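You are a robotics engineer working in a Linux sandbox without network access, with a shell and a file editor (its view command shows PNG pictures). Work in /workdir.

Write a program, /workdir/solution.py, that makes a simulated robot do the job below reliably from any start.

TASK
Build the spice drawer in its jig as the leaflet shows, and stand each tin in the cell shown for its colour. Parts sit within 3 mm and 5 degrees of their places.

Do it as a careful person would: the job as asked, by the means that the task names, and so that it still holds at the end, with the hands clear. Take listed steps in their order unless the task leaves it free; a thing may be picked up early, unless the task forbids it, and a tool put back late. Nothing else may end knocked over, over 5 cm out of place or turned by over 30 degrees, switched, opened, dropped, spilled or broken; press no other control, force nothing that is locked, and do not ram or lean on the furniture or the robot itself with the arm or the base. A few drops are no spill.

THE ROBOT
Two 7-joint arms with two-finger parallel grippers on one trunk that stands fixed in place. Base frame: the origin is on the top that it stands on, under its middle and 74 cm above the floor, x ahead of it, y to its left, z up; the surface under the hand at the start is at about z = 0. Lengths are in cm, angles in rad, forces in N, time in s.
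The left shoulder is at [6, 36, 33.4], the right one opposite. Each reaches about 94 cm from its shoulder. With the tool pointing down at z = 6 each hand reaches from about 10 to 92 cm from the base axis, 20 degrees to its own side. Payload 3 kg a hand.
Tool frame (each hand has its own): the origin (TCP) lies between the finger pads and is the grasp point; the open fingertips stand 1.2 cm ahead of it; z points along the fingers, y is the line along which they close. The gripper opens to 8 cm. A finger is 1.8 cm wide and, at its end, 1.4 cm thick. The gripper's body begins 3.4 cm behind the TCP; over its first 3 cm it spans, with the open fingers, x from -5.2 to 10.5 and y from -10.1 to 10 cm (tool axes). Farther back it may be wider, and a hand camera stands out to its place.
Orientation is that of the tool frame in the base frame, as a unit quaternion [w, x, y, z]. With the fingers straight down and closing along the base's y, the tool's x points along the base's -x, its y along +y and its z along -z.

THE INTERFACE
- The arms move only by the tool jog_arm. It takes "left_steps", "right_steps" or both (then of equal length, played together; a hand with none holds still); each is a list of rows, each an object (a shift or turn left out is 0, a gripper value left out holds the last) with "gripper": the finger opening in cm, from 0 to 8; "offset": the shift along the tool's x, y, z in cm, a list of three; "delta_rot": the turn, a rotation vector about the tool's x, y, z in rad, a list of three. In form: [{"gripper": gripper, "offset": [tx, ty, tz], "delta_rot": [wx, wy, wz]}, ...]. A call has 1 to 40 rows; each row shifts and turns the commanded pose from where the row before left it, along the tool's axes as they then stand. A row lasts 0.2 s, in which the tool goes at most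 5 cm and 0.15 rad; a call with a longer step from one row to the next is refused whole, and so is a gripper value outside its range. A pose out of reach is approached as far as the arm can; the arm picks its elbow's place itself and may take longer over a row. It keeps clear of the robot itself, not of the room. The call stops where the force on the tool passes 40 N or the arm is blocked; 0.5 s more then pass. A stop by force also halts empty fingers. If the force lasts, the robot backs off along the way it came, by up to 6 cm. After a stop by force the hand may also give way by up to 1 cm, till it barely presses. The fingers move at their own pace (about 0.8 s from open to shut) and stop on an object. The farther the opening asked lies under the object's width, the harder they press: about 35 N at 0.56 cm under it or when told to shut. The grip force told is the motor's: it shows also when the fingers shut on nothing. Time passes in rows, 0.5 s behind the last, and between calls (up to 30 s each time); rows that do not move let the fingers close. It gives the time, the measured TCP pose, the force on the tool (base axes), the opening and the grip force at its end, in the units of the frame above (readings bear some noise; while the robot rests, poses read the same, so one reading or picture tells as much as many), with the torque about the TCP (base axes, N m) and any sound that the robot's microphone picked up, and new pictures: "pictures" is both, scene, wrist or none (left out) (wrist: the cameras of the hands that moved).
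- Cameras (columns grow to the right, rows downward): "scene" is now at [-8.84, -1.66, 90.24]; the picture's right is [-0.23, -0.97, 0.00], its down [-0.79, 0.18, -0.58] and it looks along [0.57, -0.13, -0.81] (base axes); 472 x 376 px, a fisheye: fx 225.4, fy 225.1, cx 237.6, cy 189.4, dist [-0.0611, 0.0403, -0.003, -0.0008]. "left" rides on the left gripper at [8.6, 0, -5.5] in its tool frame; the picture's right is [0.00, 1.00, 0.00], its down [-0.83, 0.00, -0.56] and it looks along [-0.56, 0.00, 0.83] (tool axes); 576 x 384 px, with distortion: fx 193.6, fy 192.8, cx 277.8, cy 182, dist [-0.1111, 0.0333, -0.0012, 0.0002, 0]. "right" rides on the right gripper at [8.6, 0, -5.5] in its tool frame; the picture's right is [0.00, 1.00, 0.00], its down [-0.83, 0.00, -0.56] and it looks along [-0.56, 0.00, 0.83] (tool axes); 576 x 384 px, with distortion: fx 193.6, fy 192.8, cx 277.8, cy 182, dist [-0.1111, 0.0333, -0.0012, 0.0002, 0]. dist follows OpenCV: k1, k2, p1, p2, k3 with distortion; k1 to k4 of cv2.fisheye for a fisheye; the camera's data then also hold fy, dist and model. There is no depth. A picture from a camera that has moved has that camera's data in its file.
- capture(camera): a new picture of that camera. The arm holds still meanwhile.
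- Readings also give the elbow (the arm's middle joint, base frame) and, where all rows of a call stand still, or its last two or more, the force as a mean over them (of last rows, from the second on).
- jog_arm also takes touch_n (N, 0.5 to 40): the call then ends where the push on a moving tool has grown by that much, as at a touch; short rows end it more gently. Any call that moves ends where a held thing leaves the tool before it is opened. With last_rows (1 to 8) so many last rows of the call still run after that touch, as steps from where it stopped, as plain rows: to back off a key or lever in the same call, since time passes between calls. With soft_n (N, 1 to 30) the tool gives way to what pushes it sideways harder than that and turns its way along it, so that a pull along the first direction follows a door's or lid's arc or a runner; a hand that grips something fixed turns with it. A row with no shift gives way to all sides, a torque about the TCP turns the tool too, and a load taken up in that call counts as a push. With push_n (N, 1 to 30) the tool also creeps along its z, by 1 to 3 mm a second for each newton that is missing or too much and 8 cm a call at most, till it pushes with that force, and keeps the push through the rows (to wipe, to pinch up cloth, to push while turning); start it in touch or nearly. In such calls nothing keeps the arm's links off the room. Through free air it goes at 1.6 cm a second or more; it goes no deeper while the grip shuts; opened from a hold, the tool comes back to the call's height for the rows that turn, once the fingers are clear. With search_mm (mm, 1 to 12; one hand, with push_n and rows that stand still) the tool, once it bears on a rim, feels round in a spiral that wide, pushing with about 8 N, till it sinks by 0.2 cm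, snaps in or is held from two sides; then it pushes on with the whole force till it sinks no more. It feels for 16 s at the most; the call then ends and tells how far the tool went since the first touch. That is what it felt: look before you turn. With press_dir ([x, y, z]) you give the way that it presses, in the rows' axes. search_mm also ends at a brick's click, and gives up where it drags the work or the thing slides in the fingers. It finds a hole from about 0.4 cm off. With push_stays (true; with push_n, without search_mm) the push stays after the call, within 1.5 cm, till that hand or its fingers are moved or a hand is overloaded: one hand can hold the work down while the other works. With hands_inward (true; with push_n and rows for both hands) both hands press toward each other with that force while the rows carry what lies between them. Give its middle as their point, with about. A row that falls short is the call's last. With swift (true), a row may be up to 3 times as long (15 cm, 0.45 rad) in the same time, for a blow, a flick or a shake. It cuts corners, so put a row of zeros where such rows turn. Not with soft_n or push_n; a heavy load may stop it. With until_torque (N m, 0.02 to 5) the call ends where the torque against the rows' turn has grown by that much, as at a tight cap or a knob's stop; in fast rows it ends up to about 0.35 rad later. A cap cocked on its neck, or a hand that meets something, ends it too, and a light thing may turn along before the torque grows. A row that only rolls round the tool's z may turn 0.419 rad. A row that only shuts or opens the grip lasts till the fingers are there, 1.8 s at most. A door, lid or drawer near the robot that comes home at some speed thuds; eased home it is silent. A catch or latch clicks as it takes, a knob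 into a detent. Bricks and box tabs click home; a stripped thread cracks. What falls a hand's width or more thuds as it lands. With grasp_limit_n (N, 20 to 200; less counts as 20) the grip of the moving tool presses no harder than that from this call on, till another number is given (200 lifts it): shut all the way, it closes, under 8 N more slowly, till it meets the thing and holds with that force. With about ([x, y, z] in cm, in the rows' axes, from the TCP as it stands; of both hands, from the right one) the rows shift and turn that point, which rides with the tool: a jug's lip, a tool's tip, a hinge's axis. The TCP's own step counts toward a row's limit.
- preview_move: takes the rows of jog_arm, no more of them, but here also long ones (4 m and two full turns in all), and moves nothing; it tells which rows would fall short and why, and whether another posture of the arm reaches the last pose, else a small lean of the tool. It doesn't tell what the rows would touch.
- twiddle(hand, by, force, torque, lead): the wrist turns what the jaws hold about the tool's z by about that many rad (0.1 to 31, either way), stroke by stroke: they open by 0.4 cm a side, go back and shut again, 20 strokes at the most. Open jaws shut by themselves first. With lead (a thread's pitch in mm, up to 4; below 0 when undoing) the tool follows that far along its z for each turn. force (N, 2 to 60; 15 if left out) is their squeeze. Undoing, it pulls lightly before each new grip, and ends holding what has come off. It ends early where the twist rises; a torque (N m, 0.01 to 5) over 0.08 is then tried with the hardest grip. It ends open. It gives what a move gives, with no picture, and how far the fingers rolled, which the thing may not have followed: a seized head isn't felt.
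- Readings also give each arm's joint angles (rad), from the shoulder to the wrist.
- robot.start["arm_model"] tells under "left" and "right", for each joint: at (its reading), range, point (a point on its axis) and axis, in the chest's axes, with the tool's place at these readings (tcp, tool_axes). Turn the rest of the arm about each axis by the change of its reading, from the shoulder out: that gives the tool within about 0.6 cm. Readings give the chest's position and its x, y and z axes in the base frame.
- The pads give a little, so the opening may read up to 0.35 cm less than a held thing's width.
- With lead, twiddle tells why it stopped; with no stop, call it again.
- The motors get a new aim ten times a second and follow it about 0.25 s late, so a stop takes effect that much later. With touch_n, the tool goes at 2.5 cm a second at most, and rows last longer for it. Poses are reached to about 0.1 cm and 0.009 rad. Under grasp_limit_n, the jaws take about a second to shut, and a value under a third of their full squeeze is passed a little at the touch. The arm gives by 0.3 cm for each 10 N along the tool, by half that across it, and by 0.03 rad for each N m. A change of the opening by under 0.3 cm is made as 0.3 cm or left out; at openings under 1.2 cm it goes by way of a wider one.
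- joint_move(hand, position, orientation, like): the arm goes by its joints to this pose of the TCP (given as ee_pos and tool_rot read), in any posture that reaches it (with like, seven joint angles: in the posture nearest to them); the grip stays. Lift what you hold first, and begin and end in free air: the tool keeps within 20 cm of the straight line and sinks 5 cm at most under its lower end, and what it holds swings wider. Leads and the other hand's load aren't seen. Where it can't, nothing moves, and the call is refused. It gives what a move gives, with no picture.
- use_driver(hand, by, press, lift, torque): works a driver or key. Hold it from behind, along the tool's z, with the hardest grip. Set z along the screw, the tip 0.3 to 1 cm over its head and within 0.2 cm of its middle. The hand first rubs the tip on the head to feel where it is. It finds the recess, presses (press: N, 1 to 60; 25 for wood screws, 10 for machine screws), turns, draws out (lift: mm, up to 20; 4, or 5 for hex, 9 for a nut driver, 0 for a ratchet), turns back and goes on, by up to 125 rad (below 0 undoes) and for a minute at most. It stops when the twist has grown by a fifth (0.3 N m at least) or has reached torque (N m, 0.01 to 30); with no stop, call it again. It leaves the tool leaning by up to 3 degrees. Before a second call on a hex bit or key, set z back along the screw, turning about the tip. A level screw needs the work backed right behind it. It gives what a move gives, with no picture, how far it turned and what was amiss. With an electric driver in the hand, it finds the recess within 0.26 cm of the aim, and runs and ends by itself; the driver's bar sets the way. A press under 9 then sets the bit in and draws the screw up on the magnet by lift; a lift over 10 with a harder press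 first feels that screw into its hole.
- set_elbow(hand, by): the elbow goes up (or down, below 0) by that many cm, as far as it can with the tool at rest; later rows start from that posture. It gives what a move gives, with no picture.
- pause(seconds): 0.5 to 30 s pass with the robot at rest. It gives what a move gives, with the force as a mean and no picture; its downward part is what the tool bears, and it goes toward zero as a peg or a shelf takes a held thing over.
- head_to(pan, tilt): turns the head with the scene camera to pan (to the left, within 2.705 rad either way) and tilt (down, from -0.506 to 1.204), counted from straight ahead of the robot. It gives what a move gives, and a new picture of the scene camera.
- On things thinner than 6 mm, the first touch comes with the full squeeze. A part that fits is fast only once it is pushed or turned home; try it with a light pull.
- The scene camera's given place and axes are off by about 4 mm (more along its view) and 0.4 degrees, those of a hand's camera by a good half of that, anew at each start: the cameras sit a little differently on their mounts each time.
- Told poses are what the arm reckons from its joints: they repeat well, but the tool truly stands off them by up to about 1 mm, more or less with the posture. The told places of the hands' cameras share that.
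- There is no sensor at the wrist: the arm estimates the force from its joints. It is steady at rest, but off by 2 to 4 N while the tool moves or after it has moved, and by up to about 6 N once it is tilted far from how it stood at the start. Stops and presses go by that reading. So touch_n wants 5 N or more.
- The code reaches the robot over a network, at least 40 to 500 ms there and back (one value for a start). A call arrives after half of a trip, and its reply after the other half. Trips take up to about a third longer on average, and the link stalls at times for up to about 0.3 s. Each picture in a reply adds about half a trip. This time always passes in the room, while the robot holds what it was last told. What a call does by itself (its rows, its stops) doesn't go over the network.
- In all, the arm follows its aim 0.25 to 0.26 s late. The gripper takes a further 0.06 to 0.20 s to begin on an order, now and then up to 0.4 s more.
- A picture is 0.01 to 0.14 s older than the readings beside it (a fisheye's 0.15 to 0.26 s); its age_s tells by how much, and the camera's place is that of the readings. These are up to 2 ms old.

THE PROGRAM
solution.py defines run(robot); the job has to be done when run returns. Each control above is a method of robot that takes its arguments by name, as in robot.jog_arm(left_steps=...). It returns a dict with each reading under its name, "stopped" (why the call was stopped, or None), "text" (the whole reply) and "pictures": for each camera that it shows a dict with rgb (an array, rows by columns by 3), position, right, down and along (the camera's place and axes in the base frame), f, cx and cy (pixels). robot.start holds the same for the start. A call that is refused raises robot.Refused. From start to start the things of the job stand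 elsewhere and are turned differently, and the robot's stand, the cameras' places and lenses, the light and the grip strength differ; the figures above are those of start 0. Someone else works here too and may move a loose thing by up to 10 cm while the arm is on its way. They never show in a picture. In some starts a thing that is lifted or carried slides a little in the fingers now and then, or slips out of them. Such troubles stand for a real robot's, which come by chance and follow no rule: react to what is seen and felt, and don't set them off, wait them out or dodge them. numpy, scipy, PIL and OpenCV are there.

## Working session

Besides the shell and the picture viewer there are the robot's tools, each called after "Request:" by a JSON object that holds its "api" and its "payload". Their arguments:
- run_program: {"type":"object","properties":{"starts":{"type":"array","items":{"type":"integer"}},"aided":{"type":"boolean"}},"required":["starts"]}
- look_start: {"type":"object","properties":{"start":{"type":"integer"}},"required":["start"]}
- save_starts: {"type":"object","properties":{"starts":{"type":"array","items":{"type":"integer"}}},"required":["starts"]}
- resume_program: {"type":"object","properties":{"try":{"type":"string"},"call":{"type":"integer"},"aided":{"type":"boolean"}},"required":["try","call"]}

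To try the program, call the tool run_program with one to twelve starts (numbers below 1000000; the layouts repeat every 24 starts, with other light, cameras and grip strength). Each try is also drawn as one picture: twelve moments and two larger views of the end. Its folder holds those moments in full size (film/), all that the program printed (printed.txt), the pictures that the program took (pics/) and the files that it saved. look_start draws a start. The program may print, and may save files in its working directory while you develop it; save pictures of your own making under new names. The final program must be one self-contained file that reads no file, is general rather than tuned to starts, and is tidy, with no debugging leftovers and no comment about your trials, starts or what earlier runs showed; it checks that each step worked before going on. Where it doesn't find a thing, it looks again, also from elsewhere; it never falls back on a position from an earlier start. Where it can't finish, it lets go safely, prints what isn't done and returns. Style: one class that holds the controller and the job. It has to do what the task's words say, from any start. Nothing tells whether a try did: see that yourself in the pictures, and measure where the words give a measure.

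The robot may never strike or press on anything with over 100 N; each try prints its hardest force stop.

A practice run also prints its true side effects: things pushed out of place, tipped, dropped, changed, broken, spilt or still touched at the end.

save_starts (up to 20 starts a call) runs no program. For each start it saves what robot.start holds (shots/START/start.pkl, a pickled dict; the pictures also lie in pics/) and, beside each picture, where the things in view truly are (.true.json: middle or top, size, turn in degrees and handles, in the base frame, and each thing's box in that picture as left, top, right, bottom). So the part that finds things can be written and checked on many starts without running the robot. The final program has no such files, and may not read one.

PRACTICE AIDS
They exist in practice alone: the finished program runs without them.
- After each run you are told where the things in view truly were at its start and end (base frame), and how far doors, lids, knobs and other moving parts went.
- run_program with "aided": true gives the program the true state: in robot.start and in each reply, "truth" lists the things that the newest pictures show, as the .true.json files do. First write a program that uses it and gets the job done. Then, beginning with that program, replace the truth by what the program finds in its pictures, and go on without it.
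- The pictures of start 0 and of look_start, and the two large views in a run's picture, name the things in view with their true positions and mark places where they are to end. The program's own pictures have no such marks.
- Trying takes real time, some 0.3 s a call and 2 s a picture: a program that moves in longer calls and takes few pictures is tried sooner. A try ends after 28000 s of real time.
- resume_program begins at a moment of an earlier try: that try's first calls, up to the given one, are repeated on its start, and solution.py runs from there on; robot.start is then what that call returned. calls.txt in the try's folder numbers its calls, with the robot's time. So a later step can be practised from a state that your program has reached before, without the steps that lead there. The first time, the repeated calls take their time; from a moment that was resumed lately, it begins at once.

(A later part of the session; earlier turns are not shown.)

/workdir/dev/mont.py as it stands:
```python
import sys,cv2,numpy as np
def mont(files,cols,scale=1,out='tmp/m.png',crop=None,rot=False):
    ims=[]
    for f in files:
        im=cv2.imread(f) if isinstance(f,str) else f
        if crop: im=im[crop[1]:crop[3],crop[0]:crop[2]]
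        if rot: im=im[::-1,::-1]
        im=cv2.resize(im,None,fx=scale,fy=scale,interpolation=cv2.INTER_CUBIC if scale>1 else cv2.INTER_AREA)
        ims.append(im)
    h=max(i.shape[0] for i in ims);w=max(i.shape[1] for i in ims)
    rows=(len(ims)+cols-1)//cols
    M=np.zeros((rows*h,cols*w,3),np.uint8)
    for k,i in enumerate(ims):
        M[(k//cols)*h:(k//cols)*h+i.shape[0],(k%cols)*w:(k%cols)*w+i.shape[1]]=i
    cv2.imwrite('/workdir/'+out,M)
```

View /workdir/tmp/m.png

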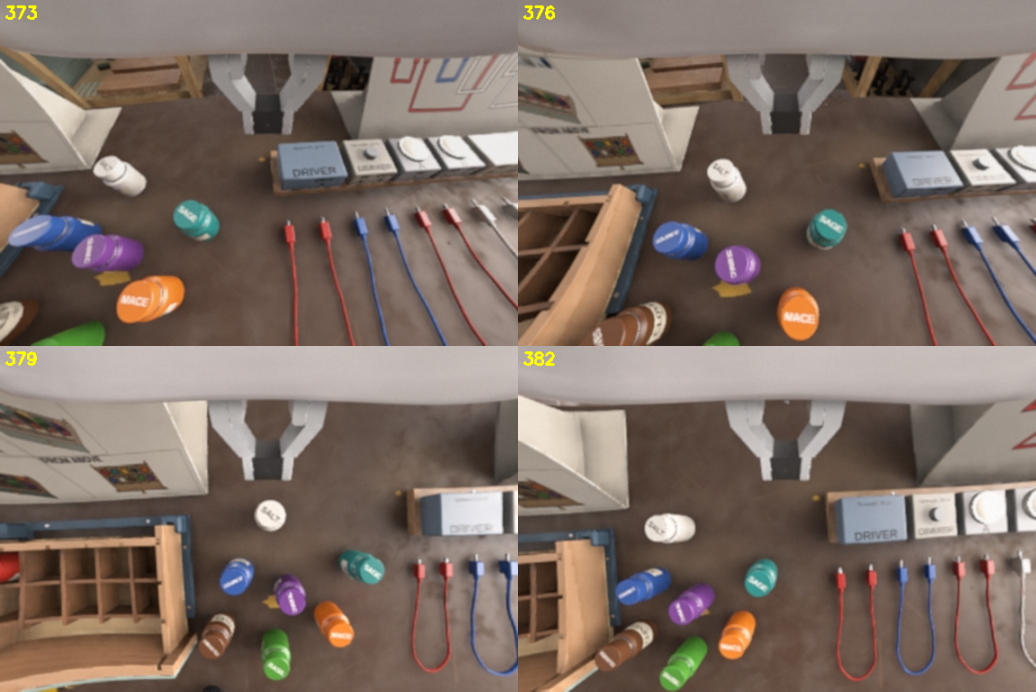

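```bash
cd /workdir; cat src/f_fallen.py src/d_tins.py
```

```text
# ---------------------------------------------------------------- finding a thing that has fallen

CHART_STEP, CHART_HALF = 0.15, 27
LIKELY, FAIR, SURE = 0.3, 0.44, 0.56


def shades(colours):
    """Colours as two ratios and a brightness, scaled to about what tells them apart."""
    r, g, b = np.moveaxis(np.log(colours + 6), -1, 0)
    return np.stack([(r - g) / 0.025, (g - b) / 0.03, (r + g + b) / 1.2], -1)


def make_chart(view, centre):
    """A view as cast on the table: for each ray its shade, the known body that it meets (or -1), and how high up."""
    eye, steps = eye_of(view), span(CHART_HALF, CHART_STEP)
    middle = eye + (centre - eye) * eye[2] / (eye[2] - centre[2])
    points, size = grid(middle[0] + steps, middle[1] + steps, [0]), (len(steps), len(steps))
    pixels, depths = project(view, points), np.array([meets(body, eye, points) for body in view.screens])
    tops = np.where(in_picture(view, pixels), eye[2] * (1 - depths.min(0).clip(0, 1)), eye[2])
    return Record(eye=eye, corner=points[0, :2],
                  tops=maximum_filter(tops.reshape(size), 3, mode='constant', cval=eye[2]),
                  bodies=np.where(depths.min(0) < 1, depths.argmin(0), -1).reshape(size),
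                  shades=shades(sample(cv2.GaussianBlur(view.rgb, (0, 0), 0.7), pixels)).reshape(*size, 3))


def shades_of(bodies, charts):
    return np.concatenate([c.shades[~maximum_filter(~np.isin(c.bodies, bodies), 3) & (c.tops < 15)] for c in charts])


def density(known, asked):
    """How common each asked shade is among the known ones."""
    bins = [np.round(s + (40, 40, 0)).astype(int).clip(0, (99, 99, 15)) for s in (known, asked)]
    counts = np.zeros((100, 100, 16))
    np.add.at(counts, tuple(bins[0].T), 1 / len(known))
    return gaussian_filter(counts, 1.0)[tuple(np.moveaxis(bins[1], -1, 0))]


def weigh_charts(charts, own, alike):
    """Note for each ray how much its shade speaks for a thing with these shades rather than for the known scene.

    Known bodies that look alike, and patches too broad for the thing, don't speak for it."""
    bodies, open_, seen = (np.array([part(c) for c in charts]) for part in
                           (lambda c: c.bodies, lambda c: c.tops < 15, lambda c: c.shades))
    like, odds, fitting = np.isin(bodies, alike), -np.ones(bodies.shape), density(own, seen) + 1e-6
    for caution in (0.5, 2, 3):
        usual = caution * density(seen[open_ & ~like & (gaussian_filter(odds, (0, 2, 2)) < 0.2)], seen)
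        odds = (fitting - usual) / (fitting + usual)
        like |= np.isin(bodies, [k for k in np.unique(bodies[open_])
                                 if k >= 0 and np.mean(odds[open_ & (bodies == k)] > 0) > 0.3])
    odds = np.where(maximum_filter(like, (1, 5, 5)), odds.clip(None, 0.05), odds)
    odds -= (gaussian_filter(np.where(open_, odds, -1), (0, 25, 25)) + 0.3).clip(0) * 1.5 * (odds > 0) * odds
    for chart, part in zip(charts, np.float32(odds)):
        chart.odds = part


def lattice(count):
    """Points spread evenly over a square about zero, no two in line."""
    k = np.arange(count) + 0.5
    return np.c_[k / count, k * 0.618 % 1] - 0.5


def board_skin(board):
    """Patches of a board's surface about its middle, in opposite pairs: midpoint, way to either patch, area."""
    length, count = 2 * board.half, int(board.half) + 10
    (u, v), (s, t) = lattice(2 * count).T, lattice(count).T
    mids = np.r_[np.c_[u * length, 0 * u, v * board.height], np.c_[s * length, t * board.thick, 0 * s]]
    ways = np.repeat([(0, board.thick / 2, 0), (0, 0, board.height / 2)], (2 * count, count), 0)
    return mids, ways, np.repeat([board.height / 2, board.thick], (2 * count, count)) * length / count


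def tin_skin():
    parts = []
    for radius, low, high, count in ((TIN_RADIUS, 0, 4.8, 40), (CAP_RADIUS, 4.8, TIN_TOP, 20)):
        u, v = (lattice(count) + 0.5).T
        parts.append((np.outer(low + u * (high - low), (0, 0, 1)), ring(radius, 0, np.pi * v),
                      np.full(count, np.pi * radius * (high - low) / count)))
    u, v = (lattice(24) + 0.5).T
    half = np.where(TIN_RADIUS * np.sqrt(u) < CAP_RADIUS, TIN_TOP, 4.8) / 2
    parts.append((ring(TIN_RADIUS * np.sqrt(u), half, 2 * np.pi * v), np.outer(half, (0, 0, 1)),
                  np.full(24, np.pi * TIN_RADIUS ** 2 / 24)))
    mids, ways, areas = map(np.concatenate, zip(*parts))
    return mids - (0, 0, TIN_TOP / 2), ways, areas


def cover_scores(charts, skin, places, turns):
    """For each pose of a thing how much of the rays that it would cover speaks for it, less what speaks against."""
    mids, ways, areas = (np.float32(part) for part in skin)
    turns = np.float32(turns.as_matrix().transpose(1, 0, 2))
    mids, ways = turns @ mids.T + np.float32(places.T[..., None]), turns @ ways.T
    areas, scores = areas / np.linalg.norm(skin[1], axis=1).astype(np.float32), 0
    for chart in charts:
        eye = np.float32(chart.eye)[:, None, None]
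        facing = ((eye - mids) * ways).sum(0)
        points = mids + np.sign(facing) * ways
        gain = eye[2] / (eye[2] - points[2].clip(None, 14))
        i, j = ((eye[:2] + (points[:2] - eye[:2]) * gain - np.float32(chart.corner)[:, None, None]) / CHART_STEP
                + 0.5).astype(np.int32).clip(0, len(chart.tops) - 1)
        shown = chart.odds[i, j] * (points[2] > chart.tops[i, j] - 0.3)
        scores += (shown * np.abs(facing) * gain ** 3) @ areas / chart.eye[2]
    return scores / len(charts)


def make_solids(frames, centre, step=0.2):
    """A test of whether points lie in one of these bodies or under the table, or too high for a thing at rest."""
    axes = [centre[0] + span(26, step), centre[1] + span(26, step), np.arange(-0.3, 14.6, step)]
    points = grid(*axes)
    full = (points[:, 2] < 0) | (points[:, 2] > 14.3)
    for frame in frames:
        local = carry(inverse(world(frame)), points)
        near = np.flatnonzero(within(local, bounds(frame.shape.blocks.transpose(0, 2, 1).reshape(-1, 3))[None]))
        full[near] |= within(local[near], frame.shape.blocks)
    size = np.array([len(axis) for axis in axes])
    full = full.reshape(size)
    return lambda p: full[tuple(np.moveaxis(((p - points[0]) / step + 0.5).astype(int).clip(0, size - 1), -1, 0))]


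def climb(merit, places, turns, size, rounds=((3000, 1.0), (1200, 0.7), (500, 0.4), (200, 0.2), (100, 0.1))):
    """Improve the best of many poses by ever smaller random steps. Gives them, the best first."""
    random = np.random.default_rng(0)
    merits = np.concatenate([merit(places[k:k + 2000], turns[k:k + 2000]) for k in range(0, len(places), 2000)])
    for count, step in rounds:
        best = np.argsort(-merits)[:count * 10]
        cells = np.unique(places[best] // 4, axis=0, return_inverse=True)[1].ravel()
        crowded = np.concatenate([np.flatnonzero(cells == cell)[count // 6:] for cell in np.unique(cells)])
        best = np.delete(best, crowded)[:count]
        places, turns, merits = places[best], turns[best], merits[best]
        for _ in range(round(16 / step ** 0.7)):
            shift, turn = random.normal(0, step, (2, *places.shape)) * (random.random((2, *places.shape)) < 0.5)
            new_places, new_turns = places + turns.apply(shift * size[0]), turns * Rotation.from_rotvec(turn * size[1])
            new_merits = merit(new_places, new_turns)
            better = new_merits > merits
            places, merits = np.where(better[:, None], new_places, places), np.maximum(merits, new_merits)
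            turns = Rotation.from_quat(np.where(better[:, None], new_turns.as_quat(), turns.as_quat()))
    return [pose(places[k], turns[k].as_rotvec()) for k in np.argsort(-merits)]


def likely_poses(charts, skin, solid, lost, swing, count=150000):
    """Distinct poses of a thing's middle that suit the charts, sought about the one in which it was lost; and the
    measure by which they are judged."""
    random, half = np.random.default_rng(0), (np.abs(skin[0]) + np.abs(skin[1])).max(0)
    core = np.r_[skin[0] + 0.6 * skin[1], skin[0] - 0.6 * skin[1]][::3]

    def merit(places, turns, weight=0.12):
        clashes = solid(core @ turns.as_matrix().transpose(0, 2, 1) + places[:, None]).mean(1)
        return cover_scores(charts, skin, places, turns) * np.exp(-weight * places[:, 2]) - clashes * skin[2].sum()

    places = np.c_[random.laplace(lost[:2, 3], 4, (count, 2)), random.uniform(0.5, 9, count)]
    angles = random.laplace((heading_of(lost), 0, 0), (swing, 1.5 / half[0], 1.5), (count, 3))
    steps, found = np.array([0.5 + half / 10, 1 / np.maximum(half[[1, 2, 0]], half[[2, 0, 1]])]), []
    for T in climb(merit, places, Rotation.from_euler('ZYX', angles), steps):
        if all(apart(T, other)[0] > 0.6 or abs(T[:3, 2] @ other[:3, 2]) < 0.97 for other in found):
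            found.append(T)
    return found[:6], lambda T: merit(T[None, :3, 3], Rotation.from_matrix(T[None, :3, :3]), 0)[0] / skin[2].sum()


def middle_of(thing):
    return pose((0, 0, thing.height / 2))


def toppled_poses(views, board, home, solid):
    """For a board that has fallen in line with that pose, the poses of its middle in which its edges show best."""
    core = carry(middle_of(board), board_skin(board)[0] * 0.85)
    offsets, found = offsets_of(y=span(5, 0.15), z=np.arange(-2.5, 1.6, 0.15)), []
    for roll in span(1.5, 0.25):
        handle, rolled = make_frame(home), middle_of(board) @ pose(turn=(roll, 0, 0)) @ inverse(middle_of(board))
        body = make_frame(rolled, handle, shape=board.shape)
        free = solid(carry(world(body), core) + offsets[:, None, :3] @ home[:3, :3].T).mean(1) < 0.02
        for view in views:
            view.bodies = [body]
        if free.any():
            found.append((search(views, body, offsets[free], 1.0, handle), world(body) @ middle_of(board)))
    return [T for _, T in sorted(found, key=lambda entry: -entry[0])[:4]]


def match_tin(views, tin, T):
    """The pose of a tin whose middle lies about as T, with its cap to the side at which the edges show best."""
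    tried = []
    for turn in (0, np.pi):
        middle = make_frame(T @ pose(turn=(turn, 0, 0)), play=make_play((0.3, 0.3, 0.3, 0.15, 0.15, 0)))
        for reach in (4, 2):
            for view in views:
                view.bodies = [facing(view, make_frame(inverse(middle_of(tin)), middle), FALLEN_TIN)]
            fit(views, [middle.play], (reach, reach))
        tried.append((edge_merit(views), world(middle)))
    return max(tried, key=lambda entry: entry[0])


def match_board(views, board, T):
    """The pose of a board whose middle lies about as T, the way round in which its ends and notches show best."""
    middle = make_frame(T, play=make_play((0, 0.3, 0.3, 0.2, 0.03, 0.03)))
    whole = make_frame(inverse(middle_of(board)), middle, shape=board.shape)
    ends = make_frame(whole.local, middle, shape=crosswise(board.shape))
    for reach in (2, 1.2):
        for view in views:
            view.bodies = [whole]
        fit(views, [middle.play])
        rebase(middle, (0.2, 0.2, 0.2, 0.05, 0.02, 0.02))
        for view in views:
            view.bodies = [ends]
        tried = []
        for middle.local in [middle.local @ pose(turn=turn) for turn in np.pi * np.eye(4, 3)]:
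            shown = search(views, ends, offsets_of(x=span(reach, 0.1)), 1.0, middle)
            tried.append((shown - 2.5 * apart(middle.local, board.lost)[1], middle.local))
        middle.local = max(tried, key=lambda entry: entry[0])[1]
    for view in views:
        view.bodies = [whole]
    fit(views, [middle.play])
    return edge_merit(views), world(middle)


def best_match(views, thing, centre, wooden, homes):
    """The likeliest pose of a lost thing around a place, and how sure it is: sure enough from SURE on.

    Its colour suggests poses, and its edges decide. The homes are poses into which it may well have fallen."""
    charts, screens = [make_chart(view, centre) for view in views], views[0].screens
    if thing.shape is TIN:
        own = np.concatenate([shades(thing.colours) * (gain, gain, 1) + (0, 0, light)
                              for gain, light in product((0.85, 1, 1.15), (-1, 0, 1))])
        alike, skin, swing, match = [], tin_skin(), 3.0, match_tin
    else:
        alike = [k for k, body in enumerate(screens) if any(body is wood for wood in wooden)]
        own = shades_of(alike, charts)
        if len(own) < 3000:
            own = np.r_[own, shades_of(alike, [make_chart(view, world(wooden[0])[:3, 3]) for view in views])]
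        skin, swing, match = board_skin(thing), 0.4, match_board
    if len(own) < 100:
        return thing.lost, 0.0
    weigh_charts(charts, own, alike)
    solid = make_solids(screens, centre)
    guesses, cover = likely_poses(charts, skin, solid, shifted(thing.lost, centre - thing.lost[:3, 3]), swing)
    for home in (T for T in homes if np.linalg.norm(T[:3, 3] - centre) < 15):
        guesses += [home @ middle_of(thing), *toppled_poses(views, thing, home, solid)]
    tried = [match(views, thing, T) for T in guesses]
    jolts = np.random.default_rng(0).normal(0, (0.3, 0.3, 0.3, 0.25, 0.1 * swing, 0.02), (6, 6))
    for jolt in jolts:
        best = max(tried, key=lambda entry: entry[0] + cover(entry[1]))[1]
        tried.append(match(views, thing, best @ pose(jolt[:3], jolt[3:])))
    edges, T = max(tried, key=lambda entry: entry[0] + cover(entry[1]))
    return T @ inverse(middle_of(thing)), edges + min(cover(T), 0.1)

# ---------------------------------------------------------------- tins

TIN_TOP, TIN_RADIUS, CAP_RADIUS = 6.9, 2.3, 1.9


def ring(radius, z, angles):
    return np.c_[radius * np.cos(angles), radius * np.sin(angles), np.full(len(angles), z)]


def tin_shape(step, *arcs):
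    """The edges that a tin shows to an eye in the direction of its x: its outline, and arcs (radius, height, middle,
    half angle) of its rims."""
    points, axes = [], []
    for radius, z, middle, half in arcs:
        for angles in np.array_split(middle + span(half, step / radius), round(half * 1.3)):
            points.append(ring(radius, z, angles))
            axes.append(ring(1, 0, angles + np.pi / 2))
    for radius, z, half in ((TIN_RADIUS, 2.5, 1.9), (CAP_RADIUS, 6.05, 0.5)):
        for y in (-radius, radius):
            points.append(grid([0], [y], z + span(half, step)))
            axes.append(np.tile([0, 0, 1.0], (len(points[-1]), 1)))
    blocks = [[(-r * a, r * a), (-r * b, r * b), (0.05, top)] for r, top in ((TIN_RADIUS, 4.7), (CAP_RADIUS, 6.85))
              for a, b in ((0.88, 0.35), (0.35, 0.88), (0.67, 0.67))]
    lines = np.repeat(np.arange(len(points)), [len(p) for p in points])
    return Record(points=np.concatenate(points), axes=np.concatenate(axes), lines=lines, blocks=np.array(blocks))


TIN, ROUGH_TIN = (tin_shape(step, (1.87, TIN_TOP, 0, 3.1), (TIN_RADIUS, 0, 0, 1)) for step in (0.2, 0.9))
NEAR_TIN = tin_shape(0.2, (1.87, 6.8, np.pi, 2))
FALLEN_TIN = tin_shape(0.2, (1.85, 6.85, 0, 3.1), (2.25, 0.05, 0, 3.1))
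TIN_SURFACE = np.concatenate([ring(radius, z, span(3, 0.3)) for radius, z in (
    (1, 0), (TIN_RADIUS, 0), (TIN_RADIUS, 1.2), (TIN_RADIUS, 2.4), (TIN_RADIUS, 3.6), (TIN_RADIUS, 4.8),
    (CAP_RADIUS, 6), (CAP_RADIUS, TIN_TOP), (0.8, TIN_TOP))])


def make_tin(name, cell):
    """A tin with its cell, its colours as seen so far, and the grips that were tried on it where it stands."""
    return Record(name=name, shape=TIN, height=TIN_TOP, cell=cell, colours=np.zeros((0, 3)), hold=None, tried=[],
                  frame=None, lost=None, steps=0, done=False)


def stands(T):
    return T[2, 2] > 0.99


def tidied(T):
    """A tin's measured pose with its y level; upright, and on the table or the drawer's floor, if it nearly is."""
    x, y, z = T[:3, 2]
    if stands(T):
        foot = carry(T, (0, 0, TIN_TOP / 2)) - (0, 0, TIN_TOP / 2)
        return pose((*foot[:2], next((level for level in (0, FLOOR) if abs(foot[2] - level) < 0.4), foot[2])))
    return pose(T[:3, 3], (0, 0, np.arctan2(y, x))) @ pose(turn=(0, np.arccos(z) if z > -0.99 else np.pi, 0))


def facing(view, tin, shape=TIN):
    """The tin as a body for this view."""
    x, y, _ = carry(inverse(world(tin)), eye_of(view))
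    return make_frame(pose(turn=(0, 0, np.arctan2(y, x))), tin, shape=shape)


def turned_to(eye, feet, vectors):
    """Vectors of the tin's shape, turned as the eye sees them on a tin at each of these feet."""
    way = eye[:2] - feet[:, :2]
    c, s = (way / np.linalg.norm(way, axis=1, keepdims=True).clip(1e-6)).T[:, :, None]
    x, y, z = vectors.T
    return np.stack([c * x - s * y, s * x + c * y, z + 0 * c], -1)


def tin_scores(view, feet):
    """How well a tin standing at each foot point would suit the picture; nan where its cap is out of sight."""
    eye, slopes = eye_of(view), slopes_of(view, 1.0)
    seen = np.flatnonzero(np.all([sees(view, feet + p) for p in ring(2, TIN_TOP, np.arange(4) * np.pi / 2)], 0))
    scores = np.full(len(feet), np.nan)
    rim = ROUGH_TIN.points[:, 2] == TIN_TOP
    for part in np.array_split(seen, 1 + len(seen) // 8000):
        points = turned_to(eye, feet[part], ROUGH_TIN.points) + feet[part, None]
        shown = support(view, points, turned_to(eye, feet[part], ROUGH_TIN.axes), slopes)
        slant = (np.linalg.norm(eye[:2] - feet[part, :2], axis=1) / (eye[2] - 3) * 1.5).clip(0, 1) / 2
        scores[part] = shown[:, rim].mean(1) * (1 - slant) + shown[:, ~rim].mean(1) * slant
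    return scores


def tin_map(views, xs, ys):
    """A grid of foot points, and how well a tin at each would suit all these views."""
    feet = grid(xs, ys, [0])
    scores = np.array([tin_scores(view, feet) for view in views]).reshape(len(views), len(xs), len(ys))
    seen = ~np.isnan(scores)
    scores = maximum_filter(np.nan_to_num(scores), (1, 3, 3))
    return feet, cv2.GaussianBlur(((scores * seen).sum(0) + 0.15) / (seen.sum(0) + 1), (0, 0), 0.7).ravel()


def peaks(feet, scores, count):
    """The best few foot points, no two closer than tins can stand, with their scores."""
    scores, found = scores.copy(), []
    for _ in range(count):
        found.append((feet[scores.argmax()], scores.max()))
        scores[np.linalg.norm(feet - found[-1][0], axis=1) < 4.4] = -1
    return found


def colours_on(view, tin, heights):
    """The colours that show on a tin's cap, and at these heights on its side."""
    angles = span(0.8, 0.1)
    points = carry(world(facing(view, tin)), np.concatenate(
        [ring(TIN_RADIUS + 0.05, z, angles) for z in heights] + [ring(CAP_RADIUS + 0.05, 6.1, angles)]))
    return sample(view.rgb, project(view, points[sees(view, points)]))


def tin_colour(view, tin):
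    """The median colour of the unlabelled bands of a tin's side, or nan where too little of them shows."""
    colours = colours_on(view, tin, (0.6, 3.9, 4.2))
    return np.median(colours, 0) if len(colours) > 25 else np.full(3, np.nan)


def note_colours(view, tin):
    points = carry(world(tin.frame), ring(1.4, TIN_TOP, span(3, 0.2)))
    tin.colours = np.r_[tin.colours, colours_on(view, tin.frame, (0.6, 1.4, 2.2, 3, 3.8, 4.3)),
                        sample(view.rgb, project(view, points[sees(view, points)]))]
```

```bash
cd /workdir; cat dev/harvest.py dev/hm.py dev/hb.py; ls tmp/h | wc -l; grep -n "MATCH" -B6 dev/spy.py
```

```text
"""harvest.py RUN... : replay with the run's own solution.py; pickle state, views and truth at each match_around"""
import sys, pickle, cv2, contextlib, io, numpy as np
class Done(BaseException): pass
for run_ in sys.argv[1:]:
    G = {'__name__': 'sol'}; exec(compile(open(f'/workdir/runs/{run_}/solution.py').read(), 'solution.py', 'exec'), G)
    class Tape:
        class Refused(Exception): pass
        def __init__(s): s.start, s.log = pickle.load(open(f'/workdir/runs/{run_}/log.pkl', 'rb')); s.k = 0
        def __getattr__(s, name):
            def call(**kw):
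                if s.k >= len(s.log): raise Done()
                n, _, r = s.log[s.k]
                if n != name: print(run_, 'DIVERGED at', s.k + 1, n, name, file=sys.stderr); raise Done()
                s.k += 1
                if isinstance(r, str): raise s.Refused(r)
                for p in r.get('pictures', {}).values():
                    if p['rgb'].ndim < 3: p['rgb'] = cv2.imdecode(p['rgb'], 1)
                return r
            return call
    look = G['Job'].look_around
    def look_around(job, point):
        views = look(job, point); f = sys._getframe(1); thing = f.f_locals.get('thing')
        state = {k: v for k, v in vars(job).items() if k != 'robot' and not callable(v)}
        keep = [v.rgb for v in views]
        for v in views: v.rgb = v.rgb.astype(np.uint8)
        truths = [r['truth'] for _, _, r in job.robot.log[-14:] if isinstance(r, dict) and 'truth' in r]
        pickle.dump((state, views, thing and thing.name, point, truths), open(f'/workdir/tmp/h/{run_}_{job.robot.n}.pkl', 'wb'))
        for v, k in zip(views, keep): v.rgb = k
        return views
    G['Job'].look_around = look_around
    with contextlib.redirect_stdout(io.StringIO()):
        try: G['run'](G['Spy'](Tape()))
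        except Done: pass
"""hm.py pattern [mod k]: run match_around on harvested looks"""
import sys; sys.path.insert(0,'/workdir/dev')
exec(open('/workdir/dev/ft.py').read())
_s=open('/workdir/src/f_fallen.py').read()
exec(compile(_s.replace("    return T @ inverse(middle_of(thing))","    globals()['PARTS']=(edges,cover(T))\n    return T @ inverse(middle_of(thing))"),'ff','exec'))
NAMES='paprika sage turmeric pepper mace juniper salt cloves basil sumac'.split()
def harvested(f):
    st,views,name,point,truths=pickle.load(open(f,'rb'))
    job=Job.__new__(Job); vars(job).update(st); job.robot=Yes()
    for t in job.tins:
        t.shape=TIN
        if t.frame: t.frame.shape=TIN
    for b,n in zip(job.boards,make_boards()):
        b.shape=n.shape
        if b.frame: b.frame.shape=n.shape
    for v in views: v.rgb=v.rgb.astype(np.float32)
    job.look_around=lambda p: views
    thing=next((t for t in job.boards+job.tins if t.name==name),None)
    T={}
    for tr in truths:
        for t in tr: T[t['name']]=t
    return job,views,thing,np.array(point[:2]),T
def spice(job,t): return NAMES[[x.name for x in job.tins].index(t.name)]
if __name__=='__main__':
    fs=sorted(glob.glob('/workdir/tmp/h/'+sys.argv[1]+'.pkl'),key=lambda f:(f.rsplit('_',1)[0],int(f.rsplit('_',1)[1][:-4])))
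    if len(sys.argv)>2: fs=fs[int(sys.argv[3])::int(sys.argv[2])]
    for f in fs:
        job,views,thing,point,T=harvested(f)
        if thing is None or thing.shape is not TIN: continue
        t0=time.process_time(); before=[t.frame is not None for t in job.tins]
        P,m=job.match_around(thing,point); mid=(P@middle_of(thing))[:3,3]
        near=min(list(T.values()) or [dict(name='?',centre=[0,0,0])],key=lambda t:np.linalg.norm(np.array(t['centre'])-mid)); me=[t for n,t in T.items() if spice(job,thing) in n]
        d=np.linalg.norm(np.array(near['centre'])-mid)
        print(os.path.basename(f)[:-4],spice(job,thing),len(views),'m %.2f'%m,'parts',np.round(globals().get('PARTS',[0]),2),mid.round(1),'tilt %.0f'%np.degrees(np.arccos(P[2,2])),'| near',near['name'][:14],'%.1f'%d,'| own',me and (me[0]['centre'],me[0]['tilt']),'lost:',[spice(job,t) for t,b in zip(job.tins,before) if b and not t.frame],'%.0fs'%(time.process_time()-t0),flush=True)
"""hb.py pattern [mod k]: run match_around on harvested looks for boards"""
import sys; A=sys.argv; sys.argv=['x']; __name__='x'
exec(open('/workdir/dev/hm.py').read())
fs=sorted(glob.glob('/workdir/tmp/h/'+A[1]+'.pkl'),key=lambda f:(f.rsplit('_',1)[0],int(f.rsplit('_',1)[1][:-4])))
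if len(A)>2: fs=fs[int(A[3])::int(A[2])]
for f in fs:
    job,views,thing,point,T=harvested(f)
    if thing is None or thing.shape is TIN: continue
    if thing.lane is None: thing.lane=world(job.jig)@thing.racked
    t0=time.process_time()
    P,m=job.match_around(thing,point); mid=(P@middle_of(thing))[:3,3]
    L=[t for tr in pickle.load(open(f,'rb'))[4] for t in tr if thing.name.split()[-1] in t['name'] or thing.name[:5] in t['name']]
    near=min(L or [dict(name='?',centre=[0,0,0])],key=lambda t:np.linalg.norm(np.array(t['centre'])-mid))
    d=np.linalg.norm(np.array(near['centre'])-mid)
    print(os.path.basename(f)[9:-4],thing.name[:10],len(views),'m %.2f'%m,np.round(globals().get('PARTS',[0]),2),mid.round(1),'t%.0f'%np.degrees(np.arccos(P[2,2])),'|','%.1f'%d,'t',near.get('tilt'),'%.0fs'%(time.process_time()-t0),flush=True)
300
59-          *(['miss', vec(inverse(job.slot_pose(h.load)) @ world(V[-1].bodies[-1]))] if hasattr(h.load, 'seated') and B else [])),
60-     'sits_level': lambda r, b, v: None if r and not np.any(np.abs(LAST[0]) > (.11, .11, .015)) else print('     #%d slip %s' % (spy.n, r), LAST[0], 'tcp', job.tool(job.left)[:3, 3], '' if r else '!!'),
61-     'approach': lambda r, h, t, g, o: r and print('#%d PLAN' % spy.n, t.name, world(t.frame)[:3, 3], h.name, polar(h, g), 'open %.1f strain %.2f' % (o, strain(h, g)), len(t.tried)),
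62-     'take': lambda r, h, t, g, w, held, *a: print('  #%d took' % spy.n, h.name, 'w', job.width(h), 'tool in thing', vec(inverse(t.frame.local))),
63-     'carry_tin': lambda r, h, t, S: print('  #%d over' % spy.n, r, polar(h, job.tool(h))),
64-     'sight_tin': lambda r, h, t, e, *a: print('  #%d tin' % spy.n, h.name, world(t.frame)[:3, 3], 'moved', r[:2], 'merit %.2f' % MERIT[0], 'inJ', carry(inverse(world(job.jig)), world(t.frame)[:3, 3])[:2] - t.cell if a else '', truth(world(t.frame)[:3, 3])),
65:     'match_around': lambda r, t, p: print('#%d MATCH' % spy.n, t.name, p, 'merit %.2f' % r[1], (r[0] @ middle_of(t))[:3, 3], 'yaw %.0f tilt %.0f' % (np.degrees(yaw_of(r[0])), np.degrees(np.arccos(r[0][2, 2]))), truth((r[0] @ middle_of(t))[:3, 3])),
```

```bash
cd /workdir; export OMP_NUM_THREADS=1 OPENBLAS_NUM_THREADS=1; cat dev/ft.py | head -40; (time python dev/harvest.py 061_start132) 2>&1 | tail -3; ls tmp/h | grep 061; python dev/hm.py '061_start132*'
```

```text
import sys,glob,json,os,pickle,time; sys.path.insert(0,'/workdir/dev')
exec(compile(''.join(open(_f).read() for _f in sorted(glob.glob('/workdir/src/[a-z]_*.py'))),'/workdir/solution.py','exec'))
from mont import mont
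np.set_printoptions(precision=3,suppress=True,linewidth=170)
def load(f):
    f=f.replace('.png','').replace('.json','')
    p=json.load(open(f+'.json')); p['rgb']=cv2.imread(f+'.png')[...,::-1].copy()
    return p
def start(i): return pickle.load(open(f'/workdir/shots/{i}/start.pkl','rb'))
def told_mount(d,h):
    T=pose(d[h+'_ee_pos']); T[:3,:3]=Rotation.from_matrix(np.array(d['arm_model'][h]['tool_axes']).T).as_matrix()
    return inverse(T)@told_pose(d['pictures'][h])
def handview(f,M,mp,w,sig=(.05,.05,.05,.0015,.0015,.0015)):
    p=load(f); tool=make_frame(told_pose(p)@inverse(M),play=make_play(sig),shape=gripper_shape(w))
    v=make_view(p,make_frame(M,tool,mp),tool); v.name=f
    return v
def sceneview(f):
    p=load(f) if isinstance(f,str) else f
    return make_view(p,make_frame(told_pose(p),play=make_play((.4,.4,.5,.005,.005,.005))))
def overlay(v,s=2,reach=3,rot=True):
    im=cv2.resize(np.clip(v.rgb,0,255).astype(np.uint8)[...,::-1],None,fx=s,fy=s,interpolation=cv2.INTER_CUBIC)
    for b,(P,A,L) in zip(v.bodies,visible_edges(v) if v.bodies else []):
        if not len(P): continue
        T=world(b); px,n=edge_normals(v,carry(T,P),A@T[:3,:3].T); o,t=snap(v,px,n,reach)
        for a,nn,oo,tt in zip(px,n,o,t):
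            c=(0,255,0) if abs(oo)<1.2 and tt>.15 else (0,0,255) if tt>.15 else (255,0,0)
            f=lambda q:tuple(int(round(x*16)) for x in (q+.5)*s-.5)
            cv2.circle(im,f(a),18,c,-1,cv2.LINE_AA,4)
            if tt>.15: cv2.line(im,f(a),f(a+nn*oo),(0,255,255),1,cv2.LINE_AA,4)
    return im[::-1,::-1].copy() if rot and not v.fisheye else im
def edge_table(views,shape,reach=4,minn=8):
    D={}
    for v in views:
        for b,(P,A,L) in zip(v.bodies,visible_edges(v)):
            if b.shape is not shape or not len(P): continue
            T=world(b); W=carry(T,P); px,n=edge_normals(v,W,A@T[:3,:3].T); o,t=snap(v,px,n,reach)
            rate=((project(v,W+0.001*np.eye(3)[:,None])-px)*n).sum(-1).T/0.001@T[:3,:3]
            for k in range(len(P)):
                if t[k]>.2: D.setdefault(L[k],[]).append(np.r_[rate[k],o[k],t[k]])
    for l,r in sorted(D.items()):
real	2m4.874s
user	1m55.821s
sys	0m9.950s
061_start132_382.pkl
061_start132_382 sage 4 m 0.59 parts [0.49 0.59] [ 42.  -39.5   2.7] tilt 174 | near ? 57.7 | own [] lost: [] 14s
```

```bash
cd /workdir; grep -v preview runs/061_start134/trace.txt | cut -c1-190 | sed -n 1,110p
```

```text
#55 survey jig [30.04 -3.02] -0.0000 page [54.98 -3.01] L [ 0.04  0.09 -0.03  0.26 -0.2   0.51] R [ 0.03 -0.08 -0.1  -0.06  0.51  0.06] 
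   tins [ 44.3 -50.6] [ 56.9 -29.1] [ 20.6 -40.9] [ 35.1 -49.3] [ 35.3 -26.6] [ 43.2 -29.2] [ 39.  -38.7] [ 27.6 -32.6] [ 51.6 -39.1] [ 18.5 -24. ]
#59 == left side racked [37.22 18.42  0.59] [-0.03 -0.   -0.01  0.18  0.   -0.04] share 0.96 
  #63 held 1 [ 0.02  0.01 -0.02] mnt [ 0.05 -0.   -0.  ] jig [0. 0. 0. 0. 0. 0.] sh 0.00 tcp [36.17 18.43  5.16]
  #67 held 1 [-0.03  0.03 -0.  ] mnt [ 0.06 -0.    0.01] jig [ 0.05  0.02  0.    0.18 -0.06  0.21] sh 0.94 tcp [38.86 12.24 13.93] miss [ 0.22 -0.1   8.52 -0.17  0.2  -0.29]
  #69 held 2 [-0.03  0.03  0.01] mnt [ 0.06 -0.01  0.01] jig [ 0.06  0.02  0.01  0.25 -0.08  0.31] sh 0.95 tcp [38.91 12.35 13.15] miss [ 0.27  0.03  7.72 -0.24  0.25 -0.33]
  #71 ENTER left side 8.2 [0.25 0.  ] True [-0.3, -0.8, 0.5]
  #73 held 1 [ 0.05 -0.02 -0.03] mnt [ 0.05 -0.   -0.01] jig [ 0.03  0.   -0.    0.1   0.03  0.11] sh 0.90 tcp [38.89 12.31  8.77] miss [ 0.31  0.01  3.29 -0.11  0.05 -0.11]
  #75 held 2 [ 0.02 -0.01  0.02] mnt [ 0.06 -0.   -0.01] jig [ 0.06  0.02  0.    0.19 -0.06  0.32] sh 0.97 tcp [38.54 12.3   8.63] miss [-0.03 -0.03  3.22 -0.13  0.2  -0.31]
  #77 ENTER left side 3.7 [-0.02  0.  ] True [0.7, 0.8, -0.5]
  #78 INSERT left side (0, 0) True
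  #83 STOP stopped in row 10 (left hand): the force on the tool changed by as much as was asked; the commanded pose now l [38.69, 12.31, 7.22] [-1.0, 0.2, 0.4]
  #84 seated left side  t 137.4
#88 == right side racked [37.18 22.2   0.61] [-0.09 -0.06 -0.04  0.22  0.   -0.36] share 0.92 
  #92 held 1 [ 0.08 -0.04 -0.02] mnt [ 0.03 -0.   -0.01] jig [ 0.06  0.02  0.    0.19 -0.06  0.32] sh 0.00 tcp [36.18 22.16  5.17]
  #96 held 1 [ 0.02 -0.   -0.  ] mnt [ 0.04 -0.    0.  ] jig [-0.    0.02  0.01 -0.03 -0.07  0.65] sh 0.79 tcp [ 38.92 -18.38  13.77] miss [ 0.23 -0.15  8.38  0.57 -0.04 -0.39]
  #98 held 2 [0.02 0.   0.01] mnt [ 0.04  0.   -0.01] jig [-0.02  0.02 -0.02  0.02 -0.14  0.69] sh 0.81 tcp [ 38.95 -18.16  13.17] miss [ 0.28  0.05  7.79 -0.25 -0.2  -0.41]
  #100 held 3 [0.02 0.   0.02] mnt [ 0.04  0.   -0.01] jig [-0.03  0.02 -0.03  0.05 -0.19  0.67] sh 0.80 tcp [ 38.94 -18.25  13.06] miss [ 0.27 -0.    7.69  0.55  0.18  0.48]
  #102 ENTER right side 8.2 [0.25 0.  ] True [-0.6, 0.8, -1.3]
  #104 held 1 [ 0.07 -0.03  0.02] mnt [ 0.03 -0.   -0.01] jig [-0.06  0.02  0.    0.04 -0.19  0.38] sh 0.77 tcp [ 38.91 -18.25   8.58] miss [0.36 0.05 3.13 0.58 0.2  0.59]
  #106 held 2 [ 0.07 -0.03  0.03] mnt [ 0.03  0.   -0.01] jig [-0.07  0.   -0.    0.08 -0.19  0.43] sh 0.92 tcp [ 38.57 -18.24   8.69] miss [ 0.03  0.01  3.27 -0.2  -0.    0.26]
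  #108 ENTER right side 3.7 [-0.02  0.  ] True [1.5, 0.4, -0.1]
  #109 INSERT right side (0, 0) True
  #114 STOP stopped in row 10 (left hand): the force on the tool changed by as much as was asked; the commanded pose now l [38.52, -18.32, 7.21] [0.5, 0.2, 1.1]
  #115 seated right side  t 188.4
#119 == back racked [37.59 25.86  0.61] [-0.01  0.   -0.03  0.57  0.   -0.36] share 0.98 
  #123 held 1 [0.02 0.02 0.01] mnt [ 0.06 -0.    0.  ] jig [-0.07  0.   -0.    0.08 -0.19  0.43] sh 0.00 tcp [37.64 25.81  5.18]
  #129 held 2 [0.01 0.04 0.01] mnt [ 0.05 -0.   -0.01] jig [ 0.02 -0.09 -0.04  0.19 -0.07 -0.03] sh 0.99 tcp [47.64 -2.84 11.79] miss [-0.37  0.1   6.43 -0.22 -0.19  0.36]
  #131 held 3 [ 0.01  0.04 -0.  ] mnt [ 0.06 -0.   -0.01] jig [ 0.01 -0.09 -0.04  0.16 -0.06 -0.06] sh 0.98 tcp [47.52 -3.3  10.93] miss [ 0.09 -0.03  5.61 -0.18 -0.16  0.33]
  #133 held 4 [0.01 0.04 0.  ] mnt [ 0.05  0.   -0.01] jig [ 0.01 -0.09 -0.06  0.23 -0.08 -0.07] sh 0.99 tcp [47.5  -3.26 10.9 ] miss [ 0.04 -0.01  5.53  0.54  0.08 -0.49]
  #135 held 5 [ 0.01  0.05 -0.  ] mnt [ 0.05  0.   -0.01] jig [ 0.01 -0.09 -0.06  0.23 -0.08 -0.07] sh 0.98 tcp [47.49 -3.23 10.91] miss [ 0.01 -0.02  5.57 -0.16 -0.26  0.35]
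     #137 slip True [ 0.    0.   -0.03] tcp [47.54 -3.15  9.71] 
  #137 ENTER back 6.0 [0 0] True [3.1, 2.1, 2.3]
  #138 STOP stopped in row 5 (left hand): the force on the tool changed by as much as was asked; the commanded pose now li [47.57, -3.09, 9.36] [1.2, 3.7, 0.0]
     #139 slip False [ 0.    0.   -0.05] tcp [47.57 -3.09  9.36] !!
  #139 INSERT back (0, 0) False
#139 TROUBLE the back does not go into its slots merit 0.00
  #144 STOP stopped in row 24 (left hand): the force on the tool changed by as much as was asked; the commanded pose now l [37.79, 25.72, 8.32] [0.8, -0.2, 2.9]
  #147 STOP stopped in row 12 (left hand): the force on the tool changed by as much as was asked; the commanded pose now l [37.8, 25.92, 8.43] [2.8, -1.0, 3.9]
  #150 STOP stopped in row 13 (left hand): the force on the tool changed by as much as was asked; the commanded pose now l [37.75, 25.65, 8.36] [1.6, -1.0, 3.6]
  #153 STOP stopped in row 12 (left hand): the force on the tool changed by as much as was asked; the commanded pose now l [37.83, 26.09, 8.38] [3.0, 0.9, 4.0]
  #156 STOP stopped in row 14 (left hand): the force on the tool changed by as much as was asked; the commanded pose now l [37.72, 25.5, 8.21] [1.6, 1.3, 2.9]
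  #159 STOP stopped in row 12 (left hand): the force on the tool changed by as much as was asked; the commanded pose now l [37.72, 25.45, 8.26] [1.0, -1.1, 4.3]
#159 TROUBLE the back does not go into its lane merit 0.00
  #164 STOP stopped in row 24 (left hand): the force on the tool changed by as much as was asked; the commanded pose now l [37.85, 25.72, 8.37] [0.5, -0.4, 3.9]
  #167 STOP stopped in row 13 (left hand): the force on the tool changed by as much as was asked; the commanded pose now l [37.81, 25.96, 8.3] [2.1, -0.5, 2.6]
  #170 STOP stopped in row 12 (left hand): the force on the tool changed by as much as was asked; the commanded pose now l [37.73, 25.62, 8.39] [-0.9, 0.1, 3.7]
  #173 STOP stopped in row 13 (left hand): the force on the tool changed by as much as was asked; the commanded pose now l [37.84, 26.1, 8.36] [1.5, -0.4, 3.2]
  #176 STOP stopped in row 13 (left hand): the force on the tool changed by as much as was asked; the commanded pose now l [37.75, 25.56, 8.25] [2.0, -0.4, 4.6]
  #179 STOP stopped in row 12 (left hand): the force on the tool changed by as much as was asked; the commanded pose now l [37.79, 25.56, 8.31] [2.6, 0.9, 6.4]
#179 TROUBLE the back does not go into its lane merit 0.00
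  #184 STOP stopped in row 24 (left hand): the force on the tool changed by as much as was asked; the commanded pose now l [37.83, 25.81, 8.31] [1.7, 0.3, 4.0]
  #187 STOP stopped in row 13 (left hand): the force on the tool changed by as much as was asked; the commanded pose now l [37.71, 25.98, 8.32] [1.8, -1.2, 2.1]
  #190 STOP stopped in row 12 (left hand): the force on the tool changed by as much as was asked; the commanded pose now l [37.74, 25.7, 8.31] [0.4, 1.8, 2.4]
  #193 STOP stopped in row 12 (left hand): the force on the tool changed by as much as was asked; the commanded pose now l [37.77, 26.17, 8.37] [1.7, 0.7, 4.5]
  #196 STOP stopped in row 14 (left hand): the force on the tool changed by as much as was asked; the commanded pose now l [37.78, 25.54, 8.15] [1.0, -0.9, 3.4]
  #199 STOP stopped in row 13 (left hand): the force on the tool changed by as much as was asked; the commanded pose now l [37.78, 25.5, 8.03] [1.6, 1.8, 4.9]
#199 TROUBLE the back does not go into its lane merit 0.00
  #200 STOP stopped in row 3 (left hand): the force on the tool changed by as much as was asked; the commanded pose now li [37.79, 25.52, 8.02] [0.7, 0.3, 5.2]
#215 MATCH back [37.75 25.51] merit 0.23 [37.05 25.96  5.48] yaw 88 tilt 90 
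#228 MATCH back [31.75 30.51] merit 0.18 [38.12 16.34  5.59] yaw 41 tilt 83 
#241 MATCH back [37.75  5.51] merit 0.43 [27.49  9.01  6.51] yaw -43 tilt 17 
#254 MATCH back [27.49  9.01] merit 0.65 [20.83 27.09  3.88] yaw -38 tilt 90 
#319 PLAN back [22.87 25.48  3.87] left [25.63  0.17  8.1   0.01 -0.35  0.  ] open 0.0 strain 0.22 32
#324 TROUBLE the back has been moved aside merit 0.55
#337 MATCH back [22.87 25.48] merit 0.40 [37.04 25.97  5.55] yaw 76 tilt 89 
#350 MATCH back [37.04 25.97] merit 0.20 [35.16 16.68  4.45] yaw -152 tilt 115 
#363 MATCH back [16.87 30.48] merit 0.59 [20.9  27.05  3.97] yaw -34 tilt 89 
#383 TROUBLE the left hand does not get to its goal merit 0.49
#387 PLAN back [22.94 25.44  3.92] left [25.76  0.17  8.05 -0.34 -0.35  0.  ] open 0.0 strain 0.22 42
#392 TROUBLE the back has been moved aside merit 0.49
#405 MATCH back [22.94 25.44] merit 0.44 [36.98 25.95  5.44] yaw 94 tilt 90 
#418 MATCH back [36.98 25.95] merit 0.26 [36.98 25.94  5.44] yaw 106 tilt 90 
#431 MATCH back [16.94 30.44] merit 0.58 [20.86 27.06  3.96] yaw -36 tilt 89 
#442 TROUBLE the left hand does not get to its goal merit 0.48
#447 PLAN back [22.9  25.45  3.93] left [25.68  0.17  8.04  0.18 -0.35  0.  ] open 0.0 strain 0.23 46
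#452 TROUBLE the back has been moved aside merit 0.48
#465 MATCH back [22.9  25.45] merit 0.42 [37.01 25.95  5.46] yaw 99 tilt 90 
#478 MATCH back [37.01 25.95] merit 0.27 [36.99 25.95  5.44] yaw 113 tilt 91 
#491 MATCH back [16.9  30.45] merit 0.58 [20.86 27.06  3.98] yaw -31 tilt 88 
#496 PLAN back [22.91 25.46  3.9 ] left [25.7   0.17  8.04  0.36 -0.35  0.  ] open 0.0 strain 0.27 48
#501 TROUBLE the back has been moved aside merit 0.48
#514 MATCH back [22.91 25.46] merit 0.40 [36.98 25.95  5.45] yaw 100 tilt 90 
#527 MATCH back [36.98 25.95] merit 0.24 [36.98 25.93  5.45] yaw 105 tilt 90 
#540 MATCH back [16.91 30.46] merit 0.58 [20.83 27.06  3.92] yaw -35 tilt 89 
#543 PLAN back [22.88 25.45  3.89] left [25.66  0.17  7.96 -0.52 -0.35  0.  ] open 0.0 strain 0.27 49
#548 TROUBLE the back has been moved aside merit 0.42
#561 MATCH back [22.88 25.45] merit 0.44 [36.98 25.96  5.49] yaw 104 tilt 90 
#574 MATCH back [36.98 25.96] merit 0.26 [36.98 25.93  5.49] yaw 107 tilt 91 
#587 MATCH back [16.88 30.45] merit 0.58 [20.88 27.06  4.03] yaw -33 tilt 89 
#592 TROUBLE the left hand does not get to its goal merit 0.47
#596 PLAN back [22.92 25.45  3.97] left [22.57 -1.37  1.64  0.68 -0.35  0.  ] open 0.0 strain 0.50 51
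#601 TROUBLE the back has been moved aside merit 0.47
Not done: back, rear long divider, front long divider, short divider 1, short divider 2, short divider 3, short divider 4, tin for cell 1, tin for cell 2, tin for cell 3, tin for cell 4, tin
```

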